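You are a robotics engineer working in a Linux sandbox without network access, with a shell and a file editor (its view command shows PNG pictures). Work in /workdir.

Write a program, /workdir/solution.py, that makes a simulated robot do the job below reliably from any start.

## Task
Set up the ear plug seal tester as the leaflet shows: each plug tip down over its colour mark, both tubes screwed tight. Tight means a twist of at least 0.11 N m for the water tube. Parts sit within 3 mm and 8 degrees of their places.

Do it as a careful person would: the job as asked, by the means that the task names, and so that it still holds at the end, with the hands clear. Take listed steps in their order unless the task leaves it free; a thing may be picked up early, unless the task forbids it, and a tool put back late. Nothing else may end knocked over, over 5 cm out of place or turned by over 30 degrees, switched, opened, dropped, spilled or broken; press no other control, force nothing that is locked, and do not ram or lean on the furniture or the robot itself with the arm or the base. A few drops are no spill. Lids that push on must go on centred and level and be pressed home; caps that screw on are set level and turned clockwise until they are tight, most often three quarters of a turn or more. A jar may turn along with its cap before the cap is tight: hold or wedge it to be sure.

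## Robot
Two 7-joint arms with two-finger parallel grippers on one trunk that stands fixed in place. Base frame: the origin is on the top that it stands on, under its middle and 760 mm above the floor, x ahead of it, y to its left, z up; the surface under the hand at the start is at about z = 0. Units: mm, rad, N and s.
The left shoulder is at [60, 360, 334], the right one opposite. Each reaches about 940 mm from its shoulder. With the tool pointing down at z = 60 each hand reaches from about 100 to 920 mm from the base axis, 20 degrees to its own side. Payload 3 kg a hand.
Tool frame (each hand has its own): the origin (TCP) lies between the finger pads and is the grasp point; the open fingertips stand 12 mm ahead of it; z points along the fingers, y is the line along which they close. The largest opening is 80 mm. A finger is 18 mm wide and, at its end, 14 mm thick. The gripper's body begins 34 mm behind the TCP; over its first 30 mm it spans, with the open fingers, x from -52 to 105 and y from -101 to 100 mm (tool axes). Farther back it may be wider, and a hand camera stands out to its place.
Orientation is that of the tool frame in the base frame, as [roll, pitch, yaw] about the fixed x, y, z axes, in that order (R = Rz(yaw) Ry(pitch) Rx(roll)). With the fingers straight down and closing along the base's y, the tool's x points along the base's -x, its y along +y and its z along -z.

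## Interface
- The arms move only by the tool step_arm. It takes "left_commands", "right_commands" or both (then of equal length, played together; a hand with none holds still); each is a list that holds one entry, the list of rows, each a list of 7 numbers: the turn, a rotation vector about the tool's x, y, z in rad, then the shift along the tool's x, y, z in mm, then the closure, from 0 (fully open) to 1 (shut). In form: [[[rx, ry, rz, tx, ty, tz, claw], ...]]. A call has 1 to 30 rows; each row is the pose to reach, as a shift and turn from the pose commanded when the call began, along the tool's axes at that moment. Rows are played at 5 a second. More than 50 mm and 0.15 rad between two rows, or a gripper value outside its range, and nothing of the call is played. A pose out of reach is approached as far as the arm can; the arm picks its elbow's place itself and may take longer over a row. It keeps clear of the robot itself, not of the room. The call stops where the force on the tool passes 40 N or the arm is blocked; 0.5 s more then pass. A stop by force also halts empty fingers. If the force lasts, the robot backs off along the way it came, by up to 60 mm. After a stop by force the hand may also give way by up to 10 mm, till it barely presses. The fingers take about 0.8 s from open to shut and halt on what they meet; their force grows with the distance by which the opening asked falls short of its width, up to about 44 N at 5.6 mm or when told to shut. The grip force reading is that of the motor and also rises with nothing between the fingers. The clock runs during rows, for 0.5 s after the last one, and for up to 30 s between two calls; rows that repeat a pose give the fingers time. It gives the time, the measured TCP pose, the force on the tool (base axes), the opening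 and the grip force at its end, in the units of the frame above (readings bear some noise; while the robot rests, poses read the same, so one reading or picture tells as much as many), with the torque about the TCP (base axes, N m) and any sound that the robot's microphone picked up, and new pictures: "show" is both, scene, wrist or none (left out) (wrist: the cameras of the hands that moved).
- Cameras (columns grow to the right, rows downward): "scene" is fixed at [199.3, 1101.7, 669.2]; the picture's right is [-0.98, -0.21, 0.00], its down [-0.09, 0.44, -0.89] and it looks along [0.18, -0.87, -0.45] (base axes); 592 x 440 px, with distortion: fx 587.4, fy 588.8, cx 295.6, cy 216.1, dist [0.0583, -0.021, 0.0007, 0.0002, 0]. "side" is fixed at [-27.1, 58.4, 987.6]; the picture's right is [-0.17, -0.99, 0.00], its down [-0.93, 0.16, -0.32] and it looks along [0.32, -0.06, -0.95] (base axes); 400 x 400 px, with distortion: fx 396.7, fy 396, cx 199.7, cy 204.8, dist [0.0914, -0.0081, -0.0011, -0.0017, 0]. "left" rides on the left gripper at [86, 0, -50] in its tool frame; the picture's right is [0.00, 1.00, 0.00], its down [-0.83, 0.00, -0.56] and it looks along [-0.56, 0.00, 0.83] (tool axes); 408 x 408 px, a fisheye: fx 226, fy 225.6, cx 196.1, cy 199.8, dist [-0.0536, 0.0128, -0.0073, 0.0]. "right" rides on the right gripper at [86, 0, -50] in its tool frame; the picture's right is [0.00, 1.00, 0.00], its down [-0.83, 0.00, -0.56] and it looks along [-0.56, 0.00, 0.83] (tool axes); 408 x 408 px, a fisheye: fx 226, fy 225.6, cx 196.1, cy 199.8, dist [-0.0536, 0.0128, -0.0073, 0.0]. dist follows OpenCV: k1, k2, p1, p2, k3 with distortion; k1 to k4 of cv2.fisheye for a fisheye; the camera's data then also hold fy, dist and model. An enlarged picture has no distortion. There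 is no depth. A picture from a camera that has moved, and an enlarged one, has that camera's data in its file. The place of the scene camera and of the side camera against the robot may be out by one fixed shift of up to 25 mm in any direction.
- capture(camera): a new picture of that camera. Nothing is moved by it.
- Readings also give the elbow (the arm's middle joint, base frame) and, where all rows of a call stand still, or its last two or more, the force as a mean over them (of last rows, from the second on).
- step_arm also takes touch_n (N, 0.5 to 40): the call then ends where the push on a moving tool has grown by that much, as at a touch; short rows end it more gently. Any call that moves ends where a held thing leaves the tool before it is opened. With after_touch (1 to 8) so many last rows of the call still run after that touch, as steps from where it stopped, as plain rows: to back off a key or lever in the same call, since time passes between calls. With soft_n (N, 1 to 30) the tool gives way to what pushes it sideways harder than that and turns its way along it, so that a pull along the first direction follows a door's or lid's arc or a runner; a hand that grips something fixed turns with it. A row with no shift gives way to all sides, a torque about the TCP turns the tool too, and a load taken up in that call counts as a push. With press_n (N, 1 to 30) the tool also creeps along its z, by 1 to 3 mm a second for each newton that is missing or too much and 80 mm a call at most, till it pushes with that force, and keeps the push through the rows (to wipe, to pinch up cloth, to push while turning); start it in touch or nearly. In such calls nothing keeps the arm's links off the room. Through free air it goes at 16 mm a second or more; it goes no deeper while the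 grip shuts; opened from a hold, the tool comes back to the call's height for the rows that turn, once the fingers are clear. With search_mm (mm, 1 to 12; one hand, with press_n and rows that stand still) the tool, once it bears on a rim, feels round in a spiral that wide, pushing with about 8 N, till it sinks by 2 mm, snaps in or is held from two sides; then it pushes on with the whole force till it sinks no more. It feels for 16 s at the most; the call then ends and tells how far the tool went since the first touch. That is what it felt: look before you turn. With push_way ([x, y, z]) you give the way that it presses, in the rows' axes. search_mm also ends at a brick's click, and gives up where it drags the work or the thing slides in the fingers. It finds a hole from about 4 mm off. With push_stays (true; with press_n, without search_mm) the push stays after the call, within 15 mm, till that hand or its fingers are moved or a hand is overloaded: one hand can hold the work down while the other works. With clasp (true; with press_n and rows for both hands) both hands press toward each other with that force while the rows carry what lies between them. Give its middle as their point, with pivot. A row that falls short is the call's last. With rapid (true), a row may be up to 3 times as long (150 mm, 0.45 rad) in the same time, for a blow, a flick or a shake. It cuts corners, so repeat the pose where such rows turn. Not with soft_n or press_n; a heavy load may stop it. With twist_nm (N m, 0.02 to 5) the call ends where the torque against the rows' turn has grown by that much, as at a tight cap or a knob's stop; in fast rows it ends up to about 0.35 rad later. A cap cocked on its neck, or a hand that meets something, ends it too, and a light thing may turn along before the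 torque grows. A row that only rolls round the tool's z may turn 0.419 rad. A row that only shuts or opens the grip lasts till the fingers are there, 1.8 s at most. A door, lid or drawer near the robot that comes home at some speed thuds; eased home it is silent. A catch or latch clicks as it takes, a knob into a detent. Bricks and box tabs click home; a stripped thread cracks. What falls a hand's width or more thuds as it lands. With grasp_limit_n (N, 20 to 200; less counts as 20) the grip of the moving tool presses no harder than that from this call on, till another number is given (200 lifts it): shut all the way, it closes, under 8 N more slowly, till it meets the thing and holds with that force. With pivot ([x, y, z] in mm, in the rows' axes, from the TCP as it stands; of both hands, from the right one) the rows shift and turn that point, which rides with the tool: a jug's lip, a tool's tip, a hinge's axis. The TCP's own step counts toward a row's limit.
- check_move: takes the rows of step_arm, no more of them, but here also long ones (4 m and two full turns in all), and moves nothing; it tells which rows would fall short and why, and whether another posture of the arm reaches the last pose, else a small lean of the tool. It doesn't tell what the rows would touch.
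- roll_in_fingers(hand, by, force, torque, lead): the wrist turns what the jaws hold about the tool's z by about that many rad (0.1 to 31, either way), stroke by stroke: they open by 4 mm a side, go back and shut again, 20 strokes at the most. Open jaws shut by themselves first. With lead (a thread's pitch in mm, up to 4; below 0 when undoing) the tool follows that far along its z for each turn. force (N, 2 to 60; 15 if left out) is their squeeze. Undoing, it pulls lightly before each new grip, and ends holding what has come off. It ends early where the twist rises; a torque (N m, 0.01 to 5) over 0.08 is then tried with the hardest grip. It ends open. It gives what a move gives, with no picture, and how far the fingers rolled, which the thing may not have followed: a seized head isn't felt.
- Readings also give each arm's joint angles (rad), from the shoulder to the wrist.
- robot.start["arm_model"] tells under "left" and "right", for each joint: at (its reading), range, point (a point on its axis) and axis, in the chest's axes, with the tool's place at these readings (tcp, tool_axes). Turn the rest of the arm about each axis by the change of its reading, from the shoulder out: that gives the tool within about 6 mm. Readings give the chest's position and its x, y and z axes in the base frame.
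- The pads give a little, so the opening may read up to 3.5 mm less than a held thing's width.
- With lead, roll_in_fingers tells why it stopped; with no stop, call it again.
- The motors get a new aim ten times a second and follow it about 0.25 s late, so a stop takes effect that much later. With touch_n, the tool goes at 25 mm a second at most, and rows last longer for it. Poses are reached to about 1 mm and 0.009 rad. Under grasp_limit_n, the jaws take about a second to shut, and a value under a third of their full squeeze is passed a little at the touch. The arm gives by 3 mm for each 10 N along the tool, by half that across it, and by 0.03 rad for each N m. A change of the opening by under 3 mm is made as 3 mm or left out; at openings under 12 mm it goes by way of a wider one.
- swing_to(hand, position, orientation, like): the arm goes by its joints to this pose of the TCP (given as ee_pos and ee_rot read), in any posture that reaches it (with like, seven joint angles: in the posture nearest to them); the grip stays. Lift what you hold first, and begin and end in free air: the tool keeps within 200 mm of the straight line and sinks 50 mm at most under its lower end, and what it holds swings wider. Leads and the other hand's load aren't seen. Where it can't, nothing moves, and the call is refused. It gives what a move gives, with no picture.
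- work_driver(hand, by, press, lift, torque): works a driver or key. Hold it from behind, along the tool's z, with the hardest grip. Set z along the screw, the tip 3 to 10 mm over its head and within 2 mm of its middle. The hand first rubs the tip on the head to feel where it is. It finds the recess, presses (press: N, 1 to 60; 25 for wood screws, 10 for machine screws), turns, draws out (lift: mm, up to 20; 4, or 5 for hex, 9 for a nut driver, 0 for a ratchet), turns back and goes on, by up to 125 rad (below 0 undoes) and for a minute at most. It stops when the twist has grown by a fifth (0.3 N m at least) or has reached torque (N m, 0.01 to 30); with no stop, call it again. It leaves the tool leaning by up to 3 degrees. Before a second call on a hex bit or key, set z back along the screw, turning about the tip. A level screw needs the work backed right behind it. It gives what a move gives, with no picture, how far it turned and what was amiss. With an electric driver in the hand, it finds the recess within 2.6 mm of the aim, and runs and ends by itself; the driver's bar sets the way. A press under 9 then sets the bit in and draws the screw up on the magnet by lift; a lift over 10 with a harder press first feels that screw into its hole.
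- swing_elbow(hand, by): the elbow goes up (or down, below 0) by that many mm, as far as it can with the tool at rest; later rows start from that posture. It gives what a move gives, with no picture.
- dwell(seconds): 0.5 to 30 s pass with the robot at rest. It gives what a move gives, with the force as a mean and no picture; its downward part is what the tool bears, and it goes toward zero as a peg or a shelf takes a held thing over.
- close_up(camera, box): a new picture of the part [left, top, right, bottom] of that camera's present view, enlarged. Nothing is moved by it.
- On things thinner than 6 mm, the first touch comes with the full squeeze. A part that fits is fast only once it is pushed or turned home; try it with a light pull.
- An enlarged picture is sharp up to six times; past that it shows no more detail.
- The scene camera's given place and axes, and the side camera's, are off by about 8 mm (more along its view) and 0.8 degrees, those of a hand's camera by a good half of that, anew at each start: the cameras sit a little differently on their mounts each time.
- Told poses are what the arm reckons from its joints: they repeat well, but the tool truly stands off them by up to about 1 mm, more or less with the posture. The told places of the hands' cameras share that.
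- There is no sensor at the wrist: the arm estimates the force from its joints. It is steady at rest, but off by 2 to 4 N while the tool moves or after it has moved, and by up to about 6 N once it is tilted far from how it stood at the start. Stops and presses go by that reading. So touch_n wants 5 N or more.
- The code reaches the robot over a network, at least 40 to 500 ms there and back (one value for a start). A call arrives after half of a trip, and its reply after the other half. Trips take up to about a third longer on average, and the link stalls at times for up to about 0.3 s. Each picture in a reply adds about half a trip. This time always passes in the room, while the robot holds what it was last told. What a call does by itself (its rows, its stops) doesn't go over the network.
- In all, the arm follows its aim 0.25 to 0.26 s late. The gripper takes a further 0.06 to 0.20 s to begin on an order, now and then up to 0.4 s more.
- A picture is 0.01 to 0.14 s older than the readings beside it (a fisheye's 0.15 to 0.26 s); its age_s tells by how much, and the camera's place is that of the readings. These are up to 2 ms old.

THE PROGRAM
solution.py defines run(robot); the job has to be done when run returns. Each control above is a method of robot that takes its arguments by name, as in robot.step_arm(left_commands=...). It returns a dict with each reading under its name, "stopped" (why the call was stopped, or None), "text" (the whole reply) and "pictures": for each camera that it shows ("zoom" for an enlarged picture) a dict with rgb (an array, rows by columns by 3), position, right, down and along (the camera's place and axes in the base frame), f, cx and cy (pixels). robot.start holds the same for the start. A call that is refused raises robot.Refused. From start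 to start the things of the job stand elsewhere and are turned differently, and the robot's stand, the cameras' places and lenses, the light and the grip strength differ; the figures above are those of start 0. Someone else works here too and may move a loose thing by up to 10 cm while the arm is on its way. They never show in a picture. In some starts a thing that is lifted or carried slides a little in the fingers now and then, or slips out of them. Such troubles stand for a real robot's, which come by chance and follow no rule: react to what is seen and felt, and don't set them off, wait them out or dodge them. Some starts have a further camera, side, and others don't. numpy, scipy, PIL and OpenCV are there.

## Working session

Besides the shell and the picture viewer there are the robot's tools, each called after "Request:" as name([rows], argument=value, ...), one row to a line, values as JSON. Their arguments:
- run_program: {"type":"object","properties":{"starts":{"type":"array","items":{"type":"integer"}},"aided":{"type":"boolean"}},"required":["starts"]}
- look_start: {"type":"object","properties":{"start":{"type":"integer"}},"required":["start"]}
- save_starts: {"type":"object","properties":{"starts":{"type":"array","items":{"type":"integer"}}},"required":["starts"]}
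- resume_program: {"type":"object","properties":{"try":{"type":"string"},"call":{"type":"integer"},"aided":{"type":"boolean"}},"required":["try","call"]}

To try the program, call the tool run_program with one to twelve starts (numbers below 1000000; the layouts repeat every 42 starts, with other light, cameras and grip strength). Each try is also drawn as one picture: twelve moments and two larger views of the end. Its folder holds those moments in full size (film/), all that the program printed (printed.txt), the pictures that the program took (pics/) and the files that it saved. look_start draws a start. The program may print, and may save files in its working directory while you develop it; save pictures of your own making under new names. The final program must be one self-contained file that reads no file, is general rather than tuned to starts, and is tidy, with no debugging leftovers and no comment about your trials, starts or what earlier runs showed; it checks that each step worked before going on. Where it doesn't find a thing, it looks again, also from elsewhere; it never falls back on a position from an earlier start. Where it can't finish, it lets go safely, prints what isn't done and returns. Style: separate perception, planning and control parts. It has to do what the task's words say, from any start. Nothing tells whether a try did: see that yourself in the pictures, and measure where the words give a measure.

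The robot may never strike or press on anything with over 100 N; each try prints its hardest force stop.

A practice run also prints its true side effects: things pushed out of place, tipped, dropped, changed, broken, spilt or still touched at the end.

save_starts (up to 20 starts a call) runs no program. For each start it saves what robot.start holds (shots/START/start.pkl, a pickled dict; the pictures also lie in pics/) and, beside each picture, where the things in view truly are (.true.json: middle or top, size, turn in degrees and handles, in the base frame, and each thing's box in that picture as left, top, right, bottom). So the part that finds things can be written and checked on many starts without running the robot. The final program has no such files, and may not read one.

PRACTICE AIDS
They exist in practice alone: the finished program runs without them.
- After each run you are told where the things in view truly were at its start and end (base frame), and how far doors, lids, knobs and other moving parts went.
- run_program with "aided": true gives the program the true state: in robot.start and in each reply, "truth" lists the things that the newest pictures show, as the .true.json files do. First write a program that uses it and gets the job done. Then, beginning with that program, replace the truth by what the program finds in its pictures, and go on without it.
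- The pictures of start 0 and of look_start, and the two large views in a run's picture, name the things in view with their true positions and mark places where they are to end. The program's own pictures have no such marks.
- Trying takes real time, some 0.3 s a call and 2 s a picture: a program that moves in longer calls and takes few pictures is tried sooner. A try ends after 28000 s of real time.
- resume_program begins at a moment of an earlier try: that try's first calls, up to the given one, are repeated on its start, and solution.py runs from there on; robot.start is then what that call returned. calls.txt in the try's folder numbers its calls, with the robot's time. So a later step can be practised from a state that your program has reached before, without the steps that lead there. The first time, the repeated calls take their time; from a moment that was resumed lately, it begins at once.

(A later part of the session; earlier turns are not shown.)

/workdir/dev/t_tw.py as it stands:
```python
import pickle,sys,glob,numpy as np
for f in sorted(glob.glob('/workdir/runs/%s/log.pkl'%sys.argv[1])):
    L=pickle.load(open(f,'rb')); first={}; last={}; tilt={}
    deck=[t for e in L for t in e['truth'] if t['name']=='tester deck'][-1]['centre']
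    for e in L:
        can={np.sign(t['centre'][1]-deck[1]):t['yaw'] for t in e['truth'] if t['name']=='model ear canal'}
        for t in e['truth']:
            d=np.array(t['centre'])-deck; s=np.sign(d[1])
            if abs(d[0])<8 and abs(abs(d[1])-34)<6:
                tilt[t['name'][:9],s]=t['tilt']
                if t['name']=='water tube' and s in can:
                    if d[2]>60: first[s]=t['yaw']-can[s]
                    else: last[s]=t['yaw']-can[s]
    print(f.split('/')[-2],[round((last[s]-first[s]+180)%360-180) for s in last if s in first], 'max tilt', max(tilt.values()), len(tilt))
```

```bash
cd /workdir/dev && export OMP_NUM_THREADS=1 && python t_tw.py '023*' | tr '\n' ';'; echo; grep -h ' cal ' ../runs/02[23]*/log.txt | cut -d'[' -f1,2 | cut -d' ' -f3- | sort | uniq -c; cat src/00* src/05* src/10* src/15*
```

```text
023_start220056 [0, -2] max tilt 0 8;023_start346935 [-1, -1] max tilt 0 8;023_start355741 [0, 0] max tilt 0 8;023_start44112 [-1, -1] max tilt 0 8;023_start497620 [0, -1] max tilt 0 8;023_start645007 [1, 1] max tilt 0 8;023_start733666 [-1, 0] max tilt 0 8;023_start75575 [2, -2] max tilt 0 8;023_start861462 [-2, -2] max tilt 0 8;023_start897346 [0, -1] max tilt 0 8;023_start901539 [0, -1] max tilt 0 8;023_start954414 [0, -1] max tilt 0 8;
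      1 cal left ('yellow', 'black') [246.9   0.2   9. ]
      1 cal left ('yellow', 'black') [247.1  49.9   9. ]
      1 cal left ('yellow', 'black') [247.2  -0.1   9. ]
      1 cal left ('yellow', 'black') [296.3  49.7   9. ]
      1 cal left ('yellow', 'black') [296.5   0.2   9. ]
      1 cal left ('yellow', 'black') [296.7  -0.2   9. ]
      1 cal left ('yellow', 'black') [296.8   0.2   9. ]
      1 cal left ('yellow', 'black') [296.9  -0.3   9. ]
      1 cal left ('yellow', 'black') [297.    0.5   9. ]
      1 cal left ('yellow', 'black') [297.    0.6   9. ]
      1 cal left ('yellow', 'black') [297.   -0.2   9. ]
      1 cal left ('yellow', 'black') [297.   -0.5   9. ]
      1 cal left ('yellow', 'black') [297.   50.5   9. ]
      2 cal left ('yellow', 'black') [297.1   0.1   9. ]
      1 cal left ('yellow', 'black') [297.1  -0.1   9. ]
      1 cal left ('yellow', 'black') [297.1  -0.5   9. ]
      1 cal left ('yellow', 'black') [297.2  -0.1   9. ]
      2 cal left ('yellow', 'black') [297.2  -0.2   9. ]
      1 cal left ('yellow', 'black') [297.3   0.2   9. ]
      2 cal left ('yellow', 'black') [297.3  -0.1   9. ]
      1 cal left ('yellow', 'black') [297.4   0.2   9. ]
      1 cal right ('yellow', 'black') [246.8   0.2   9. ]
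      1 cal right ('yellow', 'black') [247.1   0.1   9. ]
      1 cal right ('yellow', 'black') [247.3  50.2   9. ]
      1 cal right ('yellow', 'black') [296.7   0.    9. ]
      1 cal right ('yellow', 'black') [296.7  -0.1   9. ]
      1 cal right ('yellow', 'black') [296.7  -0.9   9. ]
      1 cal right ('yellow', 'black') [296.8  -0.1   9. ]
      1 cal right ('yellow', 'black') [296.8  -0.2   9. ]
      2 cal right ('yellow', 'black') [296.9  -0.1   9. ]
      1 cal right ('yellow', 'black') [296.9  -0.2   9. ]
      1 cal right ('yellow', 'black') [297.  -1.   9.]
      1 cal right ('yellow', 'black') [297.1   0.1   9. ]
      1 cal right ('yellow', 'black') [297.2   0.1   9. ]
      1 cal right ('yellow', 'black') [297.2   0.3   9. ]
      1 cal right ('yellow', 'black') [297.2  -0.2   9. ]
      2 cal right ('yellow', 'black') [297.2  -0.3   9. ]
      1 cal right ('yellow', 'black') [297.3  -0.    9. ]
      1 cal right ('yellow', 'black') [297.3  -1.1   9. ]
      1 cal right ('yellow', 'black') [297.3  49.1   9. ]
      1 cal right ('yellow', 'black') [297.4  50.1   9. ]
      1 cal right ('yellow', 'black') [297.6   1.    9. ]
      1 cal right ('yellow', 'black') [297.7   0.    9. ]
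"""Sets up the ear plug seal tester: cups, deck, ear canals, plugs and water tubes, in that order.

Units are mm, rad, N and s. A pose is a 4 x 4 matrix in the base frame unless it is named otherwise.
"""
import collections
import functools
import heapq
import itertools
from dataclasses import dataclass

import cv2
import numpy as np
from numpy.lib.stride_tricks import sliding_window_view
from scipy.optimize import least_squares
from scipy.spatial.transform import Rotation

# ======================================================================================
# Geometry
# ======================================================================================

X, Y, Z = np.eye(3)


def norm(v):
    return np.linalg.norm(v, axis=-1)


def unit(v):
    return v / np.maximum(norm(v), 1e-12)[..., None]


def turn(axis, angle, centre=(0.0, 0.0, 0.0)):
    """The pose (or poses, for many angles) that turns about an axis through a centre."""
    angle = np.asarray(angle, float)[..., None, None]
    cross = np.cross(np.eye(3), axis)
    out = np.tile(np.eye(4), angle.shape[:-2] + (1, 1))
    out[..., :3, :3] += np.sin(angle) * cross + (1 - np.cos(angle)) * (cross @ cross)
    out[..., :3, 3] = centre - out[..., :3, :3] @ centre
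    return out


def shift(offset):
    offset = np.asarray(offset, float)
    out = np.tile(np.eye(4), offset.shape[:-1] + (1, 1))
    out[..., :3, 3] = offset
    return out


def from_step(step):
    """The pose given by a rotation vector and a shift, six numbers in all."""
    out = shift(step[3:6])
    out[:3, :3] = cv2.Rodrigues(np.array(step[:3], float))[0]
    return out


def to_step(pose):
    return np.r_[Rotation.from_matrix(pose[:3, :3]).as_rotvec(), pose[:3, 3]]


def inverse(pose):
    return np.linalg.inv(pose)


def apply(pose, points):
    """Points (n, 3) carried by a pose, or by each of many poses."""
    return points @ np.swapaxes(pose[..., :3, :3], -1, -2) + pose[..., None, :3, 3]


def spot(pose, point=(0.0, 0.0, 0.0)):
    """Where one point of a posed frame lies."""
    return pose[..., :3, :3] @ np.asarray(point, float) + pose[..., :3, 3]


def angle_between(a, b):
    return np.arccos(np.clip(np.sum(unit(a) * unit(b), -1), -1, 1))


def swing(a, b, centre=(0.0, 0.0, 0.0)):
    """The least turn that takes direction a to direction b."""
    axis = np.cross(a, b)
    if norm(axis) < 1e-9:
        axis = np.cross(a, X if abs(a[0]) < 0.9 else Y)
    return turn(unit(axis), angle_between(a, b), centre)


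def along(origin, axis):
    """A pose at an origin whose z is the given axis."""
    return shift(origin) @ swing(Z, unit(np.asarray(axis, float)))


def heading(angle):
    return np.stack([np.cos(angle), np.sin(angle), np.zeros_like(angle, float)], -1)


def around(count):
    return np.linspace(-np.pi, np.pi, count, endpoint=False)


DOWN = turn(Y, np.pi)


def surface_distance(local, half, rounded):
    """The signed distance of points from a box or cylinder, given in its own frame."""
    (x, y, z), (a, b, c) = np.moveaxis(np.abs(local), -1, 0), np.moveaxis(half, -1, 0)
    x, y, z = np.sqrt(x * x + rounded * y * y) - a, y - b - 1e6 * rounded, z - c
    outside = np.sqrt(np.maximum(x, 0) ** 2 + np.maximum(y, 0) ** 2 + np.maximum(z, 0) ** 2)
    return outside + np.minimum(np.maximum(np.maximum(x, y), z), 0)


@functools.cache
def surface_points(half, rounded, spacing):
    """Points along a box's edges, or over a cylinder's wall."""
    marks = [np.linspace(-h, h, int(np.ceil(2 * h / spacing)) + 1) for h in half]
    if rounded:
        ring = half[0] * heading(around(max(8, 3 * len(marks[0]))))
        return np.concatenate([ring + z * Z for z in marks[2]])
    grid = np.stack(np.meshgrid(*marks), -1).reshape(-1, 3)
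    return grid[np.isclose(np.abs(grid), half).sum(1) >= 2]


class Solid:
    """A box, or with `rounded` an upright cylinder, grown by `pad` on all sides."""

    def __init__(self, pose, half, rounded=False, pad=0.0, spacing=11.0):
        self.pose, self.half = pose, np.asarray(half, float)
        self.rounded, self.pad, self.spacing = rounded, pad, spacing

    def moved(self, pose):
        return Solid(pose @ self.pose, self.half, self.rounded, self.pad, self.spacing)

    def padded(self, pad):
        return Solid(self.pose, self.half, self.rounded, self.pad + pad, self.spacing)

    def local(self, points):
        return (points - self.pose[:3, 3]) @ self.pose[:3, :3]

    def distance(self, points):
        return surface_distance(self.local(points), self.half, self.rounded) - self.pad

    def cuts(self, eye, points):
        """Whether the solid stands in the line of sight from the eye to each point."""
        start = self.local(points)
        way = self.local(eye) - start + 1e-9
        enter, leave = 0.0, 1.0
        for i in range(2 * self.rounded, 3):
            middle, spread = -start[..., i] / way[..., i], self.half[i] / np.abs(way[..., i])
            enter, leave = np.maximum(enter, middle - spread), np.minimum(leave, middle + spread)
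        if self.rounded:
            (x, y, _), (dx, dy, _) = np.moveaxis(start, -1, 0), np.moveaxis(way, -1, 0)
            run = dx * dx + dy * dy
            middle = -(x * dx + y * dy) / run
            spread = np.sqrt(np.maximum(middle ** 2 - (x * x + y * y - self.half[0] ** 2) / run, 0))
            enter, leave = np.maximum(enter, middle - spread), np.minimum(leave, middle + spread)
        return enter < leave

    def points(self):
        return apply(self.pose, surface_points(tuple(self.half), self.rounded, self.spacing))


def block(x, y, z, **options):
    """The box that spans the given ranges."""
    span = np.sort(np.array([x, y, z], float))
    return Solid(shift(span.mean(1)), np.ptp(span, axis=1) / 2, **options)


def drum(radius, z, centre=(0.0, 0.0), **options):
    return Solid(shift([*centre, np.mean(z)]), [radius, radius, np.ptp(z) / 2], True, **options)


# ======================================================================================
# The parts of the tester
# ======================================================================================

def circle(radius, z, centre=(0.0, 0.0), count=32, printed=False):
    """Edge samples of a level circle: point, tangent and, for a printed line, the way it faces."""
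    out = heading(around(count))
    return np.stack([np.array([*centre, z]) + radius * out, np.cross(Z, out), printed * out], 1)


def oblong(half, corner, z, spacing, centre=(0.0, 0.0)):
    """Edge samples of the straight sides of a level rectangle with rounded corners."""
    samples = []
    for out, run, (offset, length) in ((X, Y, half), (-X, Y, half), (Y, X, half[::-1]), (-Y, X, half[::-1])):
        for way in np.linspace(corner - length, length - corner, 1 + int(2 * (length - corner) / spacing)):
            samples.append([np.array([*centre, z]) + offset * out + way * run, run, 0 * out])
    return np.array(samples)


def wall(low, high, count, centre=(0.0, 0.0)):
    """Samples of the two outlines of a cone between two (z, radius) pairs: centre, radius, slope, side."""
    slope = (high[1] - low[1]) / (high[0] - low[0])
    levels = np.linspace(low, high, 2 * count + 1)[1::2]
    return np.array([[*centre, z, radius, slope, side] for z, radius in levels for side in (-1, 1)])


def dots(radius, z, centre=(0.0, 0.0), count=8):
    return circle(radius, z, centre, count)[:, 0]


DARK, RED = (-0.6, -0.6, -0.6), (1.0, -1.0, 0.0)


class Shape:
    """A kind of part as the cameras see it. Its frame's origin is under its middle and z points up.

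    `grain` is the step of a search for it, and `sure` the rating from which a picture is taken to show it.
    """

    def __init__(self, name, rims, walls, opaque, colours, solids, grain, sure=0.36, lying_tilt=90.0, ink=DARK):
        self.name, self.rims, self.walls = name, np.concatenate(rims), np.concatenate(walls)
        self.opaque, self.solids, self.grain, self.sure, self.lying_tilt = opaque, solids, grain, sure, lying_tilt
        self.colours = {colour: np.concatenate(points) for colour, points in colours.items()}
        self.surface = np.concatenate([solid.points() for solid in solids])
        self.height = self.surface[:, 2].max()
        self.middle = self.height / 2 * Z
        self.radius = norm(self.surface[:, :2]).max()
        self.inks = np.outer(np.r_[self.rims[:, 2].any(1), np.zeros(len(self.walls))], ink)
        self.is_round = all(solid.rounded for solid in solids)

    def edges(self, eye):
        """Points and tangents of the edges, and how plainly each shows from the eye (or from many eyes)."""
        eye = eye[..., None, :]
        centre, (radius, slope, side) = self.walls[:, :3], self.walls[:, 3:].T
        x, y, z = np.moveaxis(eye - centre, -1, 0)
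        cosine = (radius + slope * z) / (np.hypot(x, y) + 1e-9)
        out = heading(np.arctan2(y, x) + side * np.arccos(np.clip(cosine, -1, 1)))
        rim, run, facing = (self.rims[:, i] + 0 * eye for i in range(3))
        points = np.concatenate([rim, centre + radius[:, None] * out], -2)
        tangents = np.concatenate([run, Z + slope[:, None] * out], -2)
        seen = np.concatenate([np.sum(facing * unit(eye - rim), -1) >= 0.3 * norm(facing), np.abs(cosine) < 1], -1)
        for solid in self.opaque:
            seen &= ~solid.cuts(eye, points)
        return points, tangents, seen * np.sin(angle_between(tangents, eye - points))


SEATS = [(0.0, 34.0), (0.0, -34.0)]
POSTS = [(0.0, 74.0), (0.0, -74.0)]
MARKS = [(-34.0, 34.0), (-34.0, -34.0)]
PLATE_TOP, RECESS_FLOOR, SHOULDER, PIN_TOP = 13.0, 9.0, 58.0, 76.0

STAND = Shape(
    "stand",
    rims=[oblong((45.2, 95.1), 9, 11.5, 12, (-3, 0))]
    + [circle(5.9, PLATE_TOP, c, 16) for c in MARKS] + [oblong((8.1, 17.1), 3, PLATE_TOP, 4, c) for c in MARKS]
    + [circle(19.6, 11.4, c, 16) for c in SEATS] + [circle(6.5, SHOULDER - 1, c, 12) for c in POSTS],
    walls=[wall((20, 6.5), (56, 6.5), 4, c) for c in POSTS] + [wall((60, 3), (73, 3), 4, c) for c in POSTS],
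    opaque=[drum(r, (0, z), c) for c in POSTS for r, z in ((6.3, SHOULDER - 1.2), (2.8, PIN_TOP - 1))],
    colours={"white": [dots(2, PLATE_TOP, (x, y + d), 4) for x, y in MARKS for d in (-11.5, 11.5)]},
    solids=[block((-48, 42), (-95, 95), (0, PLATE_TOP))]
    + [drum(r, (0, z), c) for c in POSTS for r, z in ((6.5, SHOULDER), (3, PIN_TOP))],
    grain=2.5)

DECK = Shape(
    "deck",
    rims=[oblong((24.05, 86.05), 8, z, 9) for z in (0.8, 9.7)] + [circle(3.2, 10, c, 12) for c in POSTS]
    + [circle(r, z, c, 20) for c in SEATS for r, z in ((10.15, 20), (14.05, 20), (14.1, 11.2))],
    walls=[wall((11, 14.15), (19, 14.15), 2, c) for c in SEATS],
    opaque=[block((-23.95, 23.95), (-85.95, 85.95), (0.9, 9.6))] + [drum(13.9, (9, 19.9), c) for c in SEATS],
    colours={"blue": [dots(12.2, 19, c) for c in SEATS],
             "white": [dots(12, 10, (0, y), 4) for y in (-68, 0, 68)]},
    solids=[block((-24, 24), (-86, 86), (0, 10))] + [drum(14.3, (10, 20), c) for c in SEATS],
    grain=2.5)

CUP = Shape(
    "drip cup",
    rims=[circle(18, 0.4), circle(18, 40), circle(16.6, 40, count=16), circle(16.6, 2.8, count=16)]
    + [circle(18.2, z, count=24, printed=True) for z in (12, 20, 28)],
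    walls=[wall((0, 18), (40, 18), 12)],
    opaque=[], colours={}, solids=[drum(18, (0, 40))], grain=1.3, ink=RED)

CUP_FLOOR = Shape("cup floor", [circle(16.6, 2.9, count=64)], [np.zeros((0, 6))], [], {}, CUP.solids, CUP.grain)

TUBE = Shape(
    "water tube",
    rims=[circle(19.35, 0.1), circle(19.3, 15.9), circle(16.95, 74), circle(14.5, 74, count=16)]
    + [circle(17.15, z, count=20, printed=True) for z in (44, 54, 64)],
    walls=[wall((0, 19.4), (16, 19.4), 5), wall((17, 16.9), (74, 16.9), 14)],
    opaque=[drum(19.2, (0.2, 15.8))],
    colours={"blue": [dots(17.5, z) for z in (4, 12)]},
    solids=[drum(19.4, (0, 16)), drum(17, (16, 74))], grain=1.8, lying_tilt=92.3)

CANAL = Shape(
    "ear canal",
    rims=[circle(9.95, 0.75, count=24), circle(13, 20.1), circle(12.95, 29.4), circle(7.8, 30, count=20)],
    walls=[wall((1, 10), (20, 10), 8), wall((20, 13), (29.3, 13), 4)],
    opaque=[drum(9.9, (0.8, 21)), drum(12.9, (20.15, 29.35)), drum(12.2, (21, 29.9))],
    colours={"peach": [dots(7, 4), dots(8, 14), dots(10.5, 23), dots(10.5, 29)]},
    solids=[drum(10, (0, 20), spacing=7), drum(13, (20, 30), spacing=7)], grain=1.2, sure=0.45, lying_tilt=83.0)


def plug_shape(colour, flanges):
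    """An ear plug, tip down: its flanges, each from one (z, radius) pair to another, and its stem."""
    cores = [drum(radius - 0.15, (z, high[0] - 0.1))
             for low, high in flanges for z, radius in np.linspace(low, high, 5)[1::2]]
    return Shape(
        f"{colour} plug",
        rims=[circle(2.3, 0.1, count=12), circle(3.15, 29.3, count=16), circle(2.4, 30, count=12)]
        + [circle(radius, z, count=int(4 * radius)) for _, (z, radius) in flanges],
        walls=[wall(low, high, 3) for low, high in flanges]
        + [wall((16, 2.7), (20, 2.7), 3), wall((20.5, 3.1), (29.3, 3.1), 5)],
        opaque=[drum(2.2, (0.2, 29.9)), drum(2.9, (20.5, 29.2))] + cores,
        colours={colour: [dots(r, z, count=4) for r, z in ((1.5, 2), (3, 8), (4.5, 12.5), (1, 19), (1.5, 28))]},
        solids=[drum(r, z, spacing=5) for r, z in ((3.2, (0, 5)), (4.6, (5, 11)), (6.2, (11, 14)), (3.2, (14, 30)))],
        grain=0.7, sure=0.44, lying_tilt=79.0)


PLUGS = {"yellow": plug_shape("yellow", [((0.5, 2.7), (4.5, 4.2)), ((5.2, 3.6), (9.1, 5.25)), ((9.8, 4.5), (13.7, 6.2))]),
         "black": plug_shape("black", [((0.5, 2.8), (7, 4.75)), ((7.5, 4.0), (13.8, 6.2))])}


@dataclass(eq=False)
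class Seat:
    """A part's place in the stand's frame, how far it goes in, how hard it is pressed, and its thread's length."""
    shape: Shape
    pose: np.ndarray
    depth: float
    force: float
    thread: float = 0.0


def leaflet_steps(mark_colours):
    """The seats in the leaflet's order, given the colour of the mark by each of the two stations."""
    return ([Seat(CUP, shift([*c, RECESS_FLOOR]), PLATE_TOP - RECESS_FLOOR, 6) for c in SEATS]
            + [Seat(DECK, shift(SHOULDER * Z), PIN_TOP - SHOULDER, 12)]
            + [Seat(CANAL, shift([*c, SHOULDER]), 20, 8) for c in SEATS]
            + [Seat(PLUGS[colour], shift([*c, SHOULDER + 13]), 17, 8) for c, colour in zip(SEATS, mark_colours)]
            + [Seat(TUBE, shift([*c, SHOULDER + 10]), 33, 5, thread=6) for c in SEATS])


THREAD_PITCH = 2.0
```

```bash
cd /workdir && ls tmp | head -40; ls runs | head -5; ls runs/001*/pics | head -20; cd dev; cat src/20*
```

```text
a.png
an2.pkl
an3.pkl
an8.pkl
b.png
cal.pkl
cal8.pkl
cups.pkl
det.pkl
drop.txt
layouts.txt
near.pkl
plan.txt
set.pkl
sw.pkl
tiles.pkl
004_start3
005_start17
006_start1
007_start1
008_start1


# ======================================================================================
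# Perception
# ======================================================================================

MOUNT = shift([86.2, 0, -50.2]) @ turn(Y, -0.598) @ turn(Z, np.pi / 2)
DIRECTIONS = 12
FAINT = 0.2


def sample(image, uv):
    flat = uv.reshape(len(uv), -1, 2).astype(np.float32)
    return cv2.remap(image, flat, None, cv2.INTER_LINEAR).reshape(uv.shape[:-1] + image.shape[2:])


def ramp(values, zero, one):
    return np.clip((values - zero) / (one - zero), 0, 1)


def remembered(method):
    """Makes a picture's method work out each of its results only once."""
    def lookup(self, *arguments):
        key = (method.__name__, *arguments)
        if key not in self.memory:
            self.memory[key] = method(self, *arguments)
        return self.memory[key]
    return lookup


class Picture:
    """A picture without distortion, its camera's pose, and the solids that may hide things in it."""

    def __init__(self, rgb, pose, focal, centre, blinds=()):
        self.rgb, self.pose, self.focal = rgb, pose, focal
        self.centre, self.blinds = np.asarray(centre, float), list(blinds)
        self.size, self.eye, self.memory = np.array(rgb.shape[1::-1]), spot(pose), {}

    def project(self, points):
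        local = (points - self.eye) @ self.pose[:3, :3]
        return self.centre + self.focal * local[..., :2] / np.maximum(local[..., 2:], 1.0)

    def on_level(self, uv, height):
        """The points at a height that are seen at the given pixels."""
        ray = (np.asarray(uv, float) - self.centre) / self.focal @ self.pose[:3, :2].T + self.pose[:3, 2]
        return self.eye + ray * ((height - self.eye[2]) / np.minimum(ray[..., 2], -1e-3))[..., None]

    def scale(self, point):
        """Pixels to a millimetre at a point."""
        return self.focal / max((point - self.eye) @ self.pose[:3, 2], 20.0)

    def shows(self, points):
        uv = self.project(points)
        seen = ((uv > 2) & (uv < self.size - 3)).all(-1)
        for blind in self.blinds:
            seen &= ~blind.cuts(self.eye, points)
        return seen

    def normals(self, points, tangents):
        return unit(self.project(points + 0.05 * tangents) - self.project(points))[..., ::-1] * [1, -1]

    @remembered
    def slopes(self, blur):
        """Colour gradients along columns and rows, in units of the picture's grain."""
        smooth = cv2.GaussianBlur(np.sqrt(self.rgb.astype(np.float32) + 10), (0, 0), blur)
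        dx, dy = (cv2.Sobel(smooth, cv2.CV_32F, i, 1 - i, scale=blur / 8) for i in (1, 0))
        grain = np.percentile(np.hypot(norm(dx[::3, ::3]), norm(dy[::3, ::3])), 30) + 0.01
        return dx / grain, dy / grain

    @remembered
    def edge_maps(self, cell):
        """For each direction: how much more of an edge each cell holds than the cells round it."""
        dx, dy = self.slopes(max(0.8, cell / 4))
        xx, xy, yy = ((a * b).sum(-1) for a, b in ((dx, dx), (dx, dy), (dy, dy)))
        strength = np.maximum(np.sqrt(np.hypot(xx - yy, 2 * xy)) - 1.0, 0)
        strength, angle = strength / (strength + 2.5), np.arctan2(2 * xy, xx - yy)
        maps = []
        for direction in np.arange(DIRECTIONS, dtype=np.float32) * np.float32(2 * np.pi / DIRECTIONS):
            edge = cv2.dilate(strength * ramp(np.cos(angle - direction), 0.55, 0.92), np.ones((cell | 1,) * 2))
            edge = cv2.GaussianBlur(edge[::cell, ::cell], (0, 0), 0.6)
            maps.append(edge - cv2.blur(edge, (15, 15)))
        return np.array(maps)

    @remembered
    def colours(self):
        """How well each pixel has each of the parts' colours, from 0 to 1."""
        red, green, blue = np.moveaxis(np.log(cv2.GaussianBlur(self.rgb.astype(np.float32), (0, 0), 1.0) + 6), -1, 0)
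        usual = np.log(np.float32(min(np.median(self.rgb[..., 1]), 110) + 6))
        grey, lit = ramp(np.abs(red - blue), 0.32, 0.2), np.maximum(ramp(red - usual, 0, 0.25), 0.3)
        return {"blue": ramp(blue - red, 0.5, 0.75),
                "yellow": ramp(green - blue, 0.4, 0.7),
                "peach": ramp(red - green, 0.03, 0.09) * ramp(green - blue, 0.45, 0.33) * lit,
                "black": grey * ramp(green - usual, -0.1, -0.35),
                "white": grey * ramp(green - usual, -0.05, 0.2)}

    def has_colour(self, name, point, reach):
        """Whether a colour shows anywhere within reach (mm) of a point."""
        span = reach * self.scale(point)
        (left, top), (right, bottom) = np.maximum(self.project(point) + [[-span], [span]], 0).astype(int)
        return (self.colours()[name][top:bottom, left:right] > 0.5).sum() > 20 * self.scale(point) ** 2

    def profile(self, uv, normal, steps):
        """The colour slopes across and along edges, at steps along their normals."""
        dx, dy = (sample(slope, uv[:, None] + steps[:, None] * normal[:, None]) for slope in self.slopes(1.0))
        nx, ny = normal.T[:, :, None, None]
        return dx * nx + dy * ny, dy * nx - dx * ny

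    def match(self, points, tangents, inks, reach):
        """For points on a model's edges and printed lines: their likes in the picture, with normals and weights."""
        uv, normal, printed = self.project(points), self.normals(points, tangents), inks.any(1)
        steps = np.arange(-np.ceil(reach) - 1, np.ceil(reach) + 1.1, 0.5)
        across, astray = map(norm, self.profile(uv, normal, steps))
        if printed.any():
            half = max(1.3, 0.35 * self.scale(points[0]))
            flanks = [side * self.profile(uv[printed], normal[printed], steps - side * half)[0] for side in (1, -1)]
            across[printed], astray[printed] = 1.5 * np.sum(flanks * inks[printed, None], -1).min(0), 0
        strength = np.maximum(across - 1.5 * astray - 0.7, 0)[:, 1:-1]
        before, here, after = across[:, :-2], across[:, 1:-1], across[:, 2:]
        merit = np.log1p(strength) * (here >= before) * (here > after) * np.exp(-0.7 * (steps[1:-1] / reach) ** 2)
        best = np.arange(len(uv)), merit.argmax(1)
        peak = 0.25 * (after - before)[best] / np.maximum((2 * here - before - after)[best], 1e-6)
        weight = (strength / (strength + 2.0))[best] * (merit[best] > 0)
        return uv + (steps[1:-1][best[1]] + np.clip(peak, -0.5, 0.5))[:, None] * normal, normal, weight


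class Match:
    """A posed shape's edges, each paired with an edge of a picture that lies within reach (mm)."""

    def __init__(self, shape, pose, picture, reach):
        points, tangents, plain = shape.edges(spot(inverse(pose), picture.eye))
        seen = (plain > 0.2) & picture.shows(apply(pose, points))
        self.picture, self.points, self.plain, self.inks = picture, points[seen], plain[seen], shape.inks[seen]
        self.share = self.plain.sum() / plain.sum()
        self.reach = max(1.5, reach * picture.scale(spot(pose, shape.middle)))
        self.targets, self.normals, self.weights = np.zeros((0, 2)), np.zeros((0, 2)), np.zeros(0)
        if seen.any():
            self.targets, self.normals, strength = picture.match(
                apply(pose, self.points), tangents[seen] @ pose[:3, :3].T, self.inks, self.reach)
            self.weights = strength * self.plain

    def errors(self, pose):
        return np.sum((self.picture.project(apply(pose, self.points)) - self.targets) * self.normals, 1)

    def trust(self, errors):
        return self.weights / (1 + (errors / (0.7 * self.reach)) ** 2) ** 2


def refine(matches, poses_of, values, doubt):
    """Gauss-Newton steps on the values that give each match's pose; doubt is how far from 0 each may be."""
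    def errors(values):
        return [match.errors(pose) for match, pose in zip(matches, poses_of(values))]

    base = np.concatenate(errors(values))
    jacobian = np.stack([(np.concatenate(errors(values + d)) - base) / 1e-4 for d in 1e-4 * np.eye(len(values))], 1)
    prior = 4 / np.square(doubt)
    for _ in range(3):
        residuals = errors(values)
        trust = np.concatenate([match.trust(r) for match, r in zip(matches, residuals)])
        values = values - np.linalg.solve(jacobian.T @ (jacobian * trust[:, None]) + np.diag(prior),
                                          jacobian.T @ (trust * np.concatenate(residuals)) + prior * values)
    return values


LOOSE = np.array([0.3, 0.3, 0.3, 10, 10, 6])
LEVEL = np.array([0.004, 0.004, 0.3, 10, 10, 0.4])


def fit(shape, pose, pictures, doubt=LOOSE, axes=np.eye(4)):
    """Moves a pose till the shape's edges lie on the pictures'; doubt is for turns and shifts in the axes."""
    frame = shift(spot(pose, shape.middle) - spot(axes)) @ axes
    rest, values = inverse(frame) @ pose, np.zeros(6)

    def poses_of(values):
        return [frame @ from_step(values) @ rest] * len(pictures)

    for reach in np.geomspace(1.6 * shape.grain, 0.45, 5):
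        matches = [Match(shape, pose, picture, reach) for picture in pictures]
        values = refine(matches, poses_of, values, doubt)
        pose = poses_of(values)[0]
    return pose


def rating(shape, pose, picture):
    """How well a picture bears out a pose, from 0 to 1, by the edges, lines and colours that it should show."""
    match = Match(shape, pose, picture, 0.7)
    support, printed = match.trust(match.errors(pose)), match.inks.any(1)
    score = support.sum() / max(match.plain.sum(), 12.0)
    if not shape.colours:
        score *= ramp((support[printed].sum() + 1) / (match.plain[printed].sum() + 1), -0.1, 0.35)
    for colour, points in shape.colours.items():
        points = apply(pose, points)
        points = points[picture.shows(points)]
        if len(points) and shape.is_round:
            score *= ramp(sample(picture.colours()[colour], picture.project(points)).mean(), 0.1, 0.32)
    return score


def slide(shape, poses, picture, reach):
    """Slides each pose level by up to reach (mm) to where it suits the picture; returns poses and scores."""
    middles = spot(poses, shape.middle)
    scale = picture.scale(middles[0])
    cell = max(2, round(shape.grain * scale))
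    span = int(np.ceil(reach * scale / cell))
    points, tangents, weights = shape.edges(spot(inverse(poses), picture.eye))
    points = apply(poses, points)
    normals = picture.normals(points, tangents @ np.swapaxes(poses[:, :3, :3], 1, 2))
    layers = np.round(np.arctan2(normals[..., 1], normals[..., 0]) * DIRECTIONS / np.pi).astype(int) % DIRECTIONS
    weights, maps = weights / weights.sum(1, keepdims=True), picture.edge_maps(cell)
    for colour, spots in shape.colours.items():
        points = np.concatenate([points, apply(poses, spots)], 1)
        layers = np.pad(layers, ((0, 0), (0, len(spots))), constant_values=len(maps))
        weights = np.pad(weights, ((0, 0), (0, len(spots))), constant_values=0.3 / len(spots))
        maps = np.concatenate([maps, picture.colours()[colour][None, ::cell, ::cell]])
    width = 2 * span + 1
    windows = sliding_window_view(np.pad(maps, ((0, 0), (width, width), (width, width))), (width, width), (1, 2))
    corners = np.round(picture.project(points) / cell).astype(int) + span + 1
    corners = np.clip(corners, 0, np.array(windows.shape[2:0:-1]) - 1)
    totals = np.array([weight[weight > 0] @ windows[layer[weight > 0], *corner[weight > 0].T[::-1]].reshape(-1, width ** 2)
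                       for weight, layer, corner in zip(weights.astype(np.float32), layers, corners)])
    offsets = cell * (np.stack(np.divmod(totals.argmax(1), width)[::-1], 1) - span)
    return shift(picture.on_level(picture.project(middles) + offsets, middles[:, 2]) - middles) @ poses, totals.max(1)


def resting_poses(shape, quick=False):
    """The ways in which a shape may stand, lean or lie on a level at z = 0, with its middle over the origin."""
    if shape.is_round:
        rings = [(0, 1), (22, 10), (shape.lying_tilt, 32), (180, 1)]
        if not quick:
            rings += [(11, 6), (36, 16), (56, 22), (shape.lying_tilt - 14, 28), (shape.lying_tilt + 14, 28), (160, 8)]
        poses = np.concatenate([turn(Z, around(count)) @ turn(Y, np.radians(tilt)) for tilt, count in rings])
    elif shape is DECK:
        poses = np.concatenate([turn(Z, around(48) / 2) @ lean for lean in
                                (np.eye(4), *turn(Y, [-0.25, 0.25]), *turn(X, [-0.12, 0.12]))])
    else:
        poses = turn(Z, around(96))
    lowest = apply(poses, shape.surface)[..., 2].min(1)
    return shift(-np.c_[spot(poses, shape.middle)[:, :2], lowest]) @ poses


@dataclass(eq=False)
class Part:
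    shape: Shape
    pose: np.ndarray
    score: float = 1.0

    @property
    def middle(self):
        return spot(self.pose, self.shape.middle)

    @property
    def axis(self):
        return self.pose[:3, 2]

    @property
    def is_sure(self):
        return self.score > self.shape.sure

    def surface(self):
        return apply(self.pose, self.shape.surface)

    def solids(self):
        return [solid.moved(self.pose) for solid in self.shape.solids]


def likeliest(parts):
    """The best rated of some parts; one that stands on its head has to be rated clearly better."""
    return max(parts, key=lambda part: part.score * (0.85 if part.axis[2] < -0.5 else 1))


def best_fit(shape, poses, pictures, **options):
    """Fits each of a few poses and returns the part that all the pictures bear out best."""
    fitted = [fit(shape, pose, pictures, **options) for pose in poses]
    return likeliest(Part(shape, pose, min(rating(shape, pose, picture) for picture in pictures)) for pose in fitted)


def seek(shape, poses, pictures, reach, count=3, **options):
    """The part that the pictures show within reach of one of many poses."""
    poses, scores = slide(shape, poses, pictures[-1], reach)
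    return best_fit(shape, poses[np.argsort(-scores)[:count]], pictures, **options)


def calibrate(sightings, board_level):
    """The correction to a hand camera's mount, and the stand's pose, from pictures and the stand in each."""
    guess = levelled(sightings[0][1], board_level)
    pictures = [picture for picture, _ in sightings]

    def poses_of(values):
        back, stand = inverse(from_step(values[:6])), guess @ from_step(values[6:])
        return [picture.pose @ back @ inverse(picture.pose) @ stand for picture in pictures]

    def mismatch(values):
        errors = [picture.project(apply(pose, STAND.rims[::4, 0])) - picture.project(apply(seen, STAND.rims[::4, 0]))
                  for (picture, seen), pose in zip(sightings, poses_of(values))]
        return np.r_[np.ravel(errors), values / doubt]

    doubt = np.array([0.02, 0.02, 0.02, 8, 8, 8, 0.001, 0.001, 0.2, 30, 30, 0.3])
    values = least_squares(mismatch, np.zeros(12), x_scale=doubt, loss="soft_l1").x
    for reach in (2.0, 1.2, 0.8):
        matches = [Match(STAND, pose, picture, reach) for picture, pose in zip(pictures, poses_of(values))]
        values = refine(matches, poses_of, values, doubt)
    return from_step(values[:6]), levelled(guess @ from_step(values[6:]), board_level)


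def levelled(pose, height):
    """A pose set upright, with its origin at a height."""
    return shift((height - pose[2, 3]) * Z) @ swing(pose[:3, 2], Z, spot(pose)) @ posels: cannot access 'runs/001*/pics': No such file or directory
```

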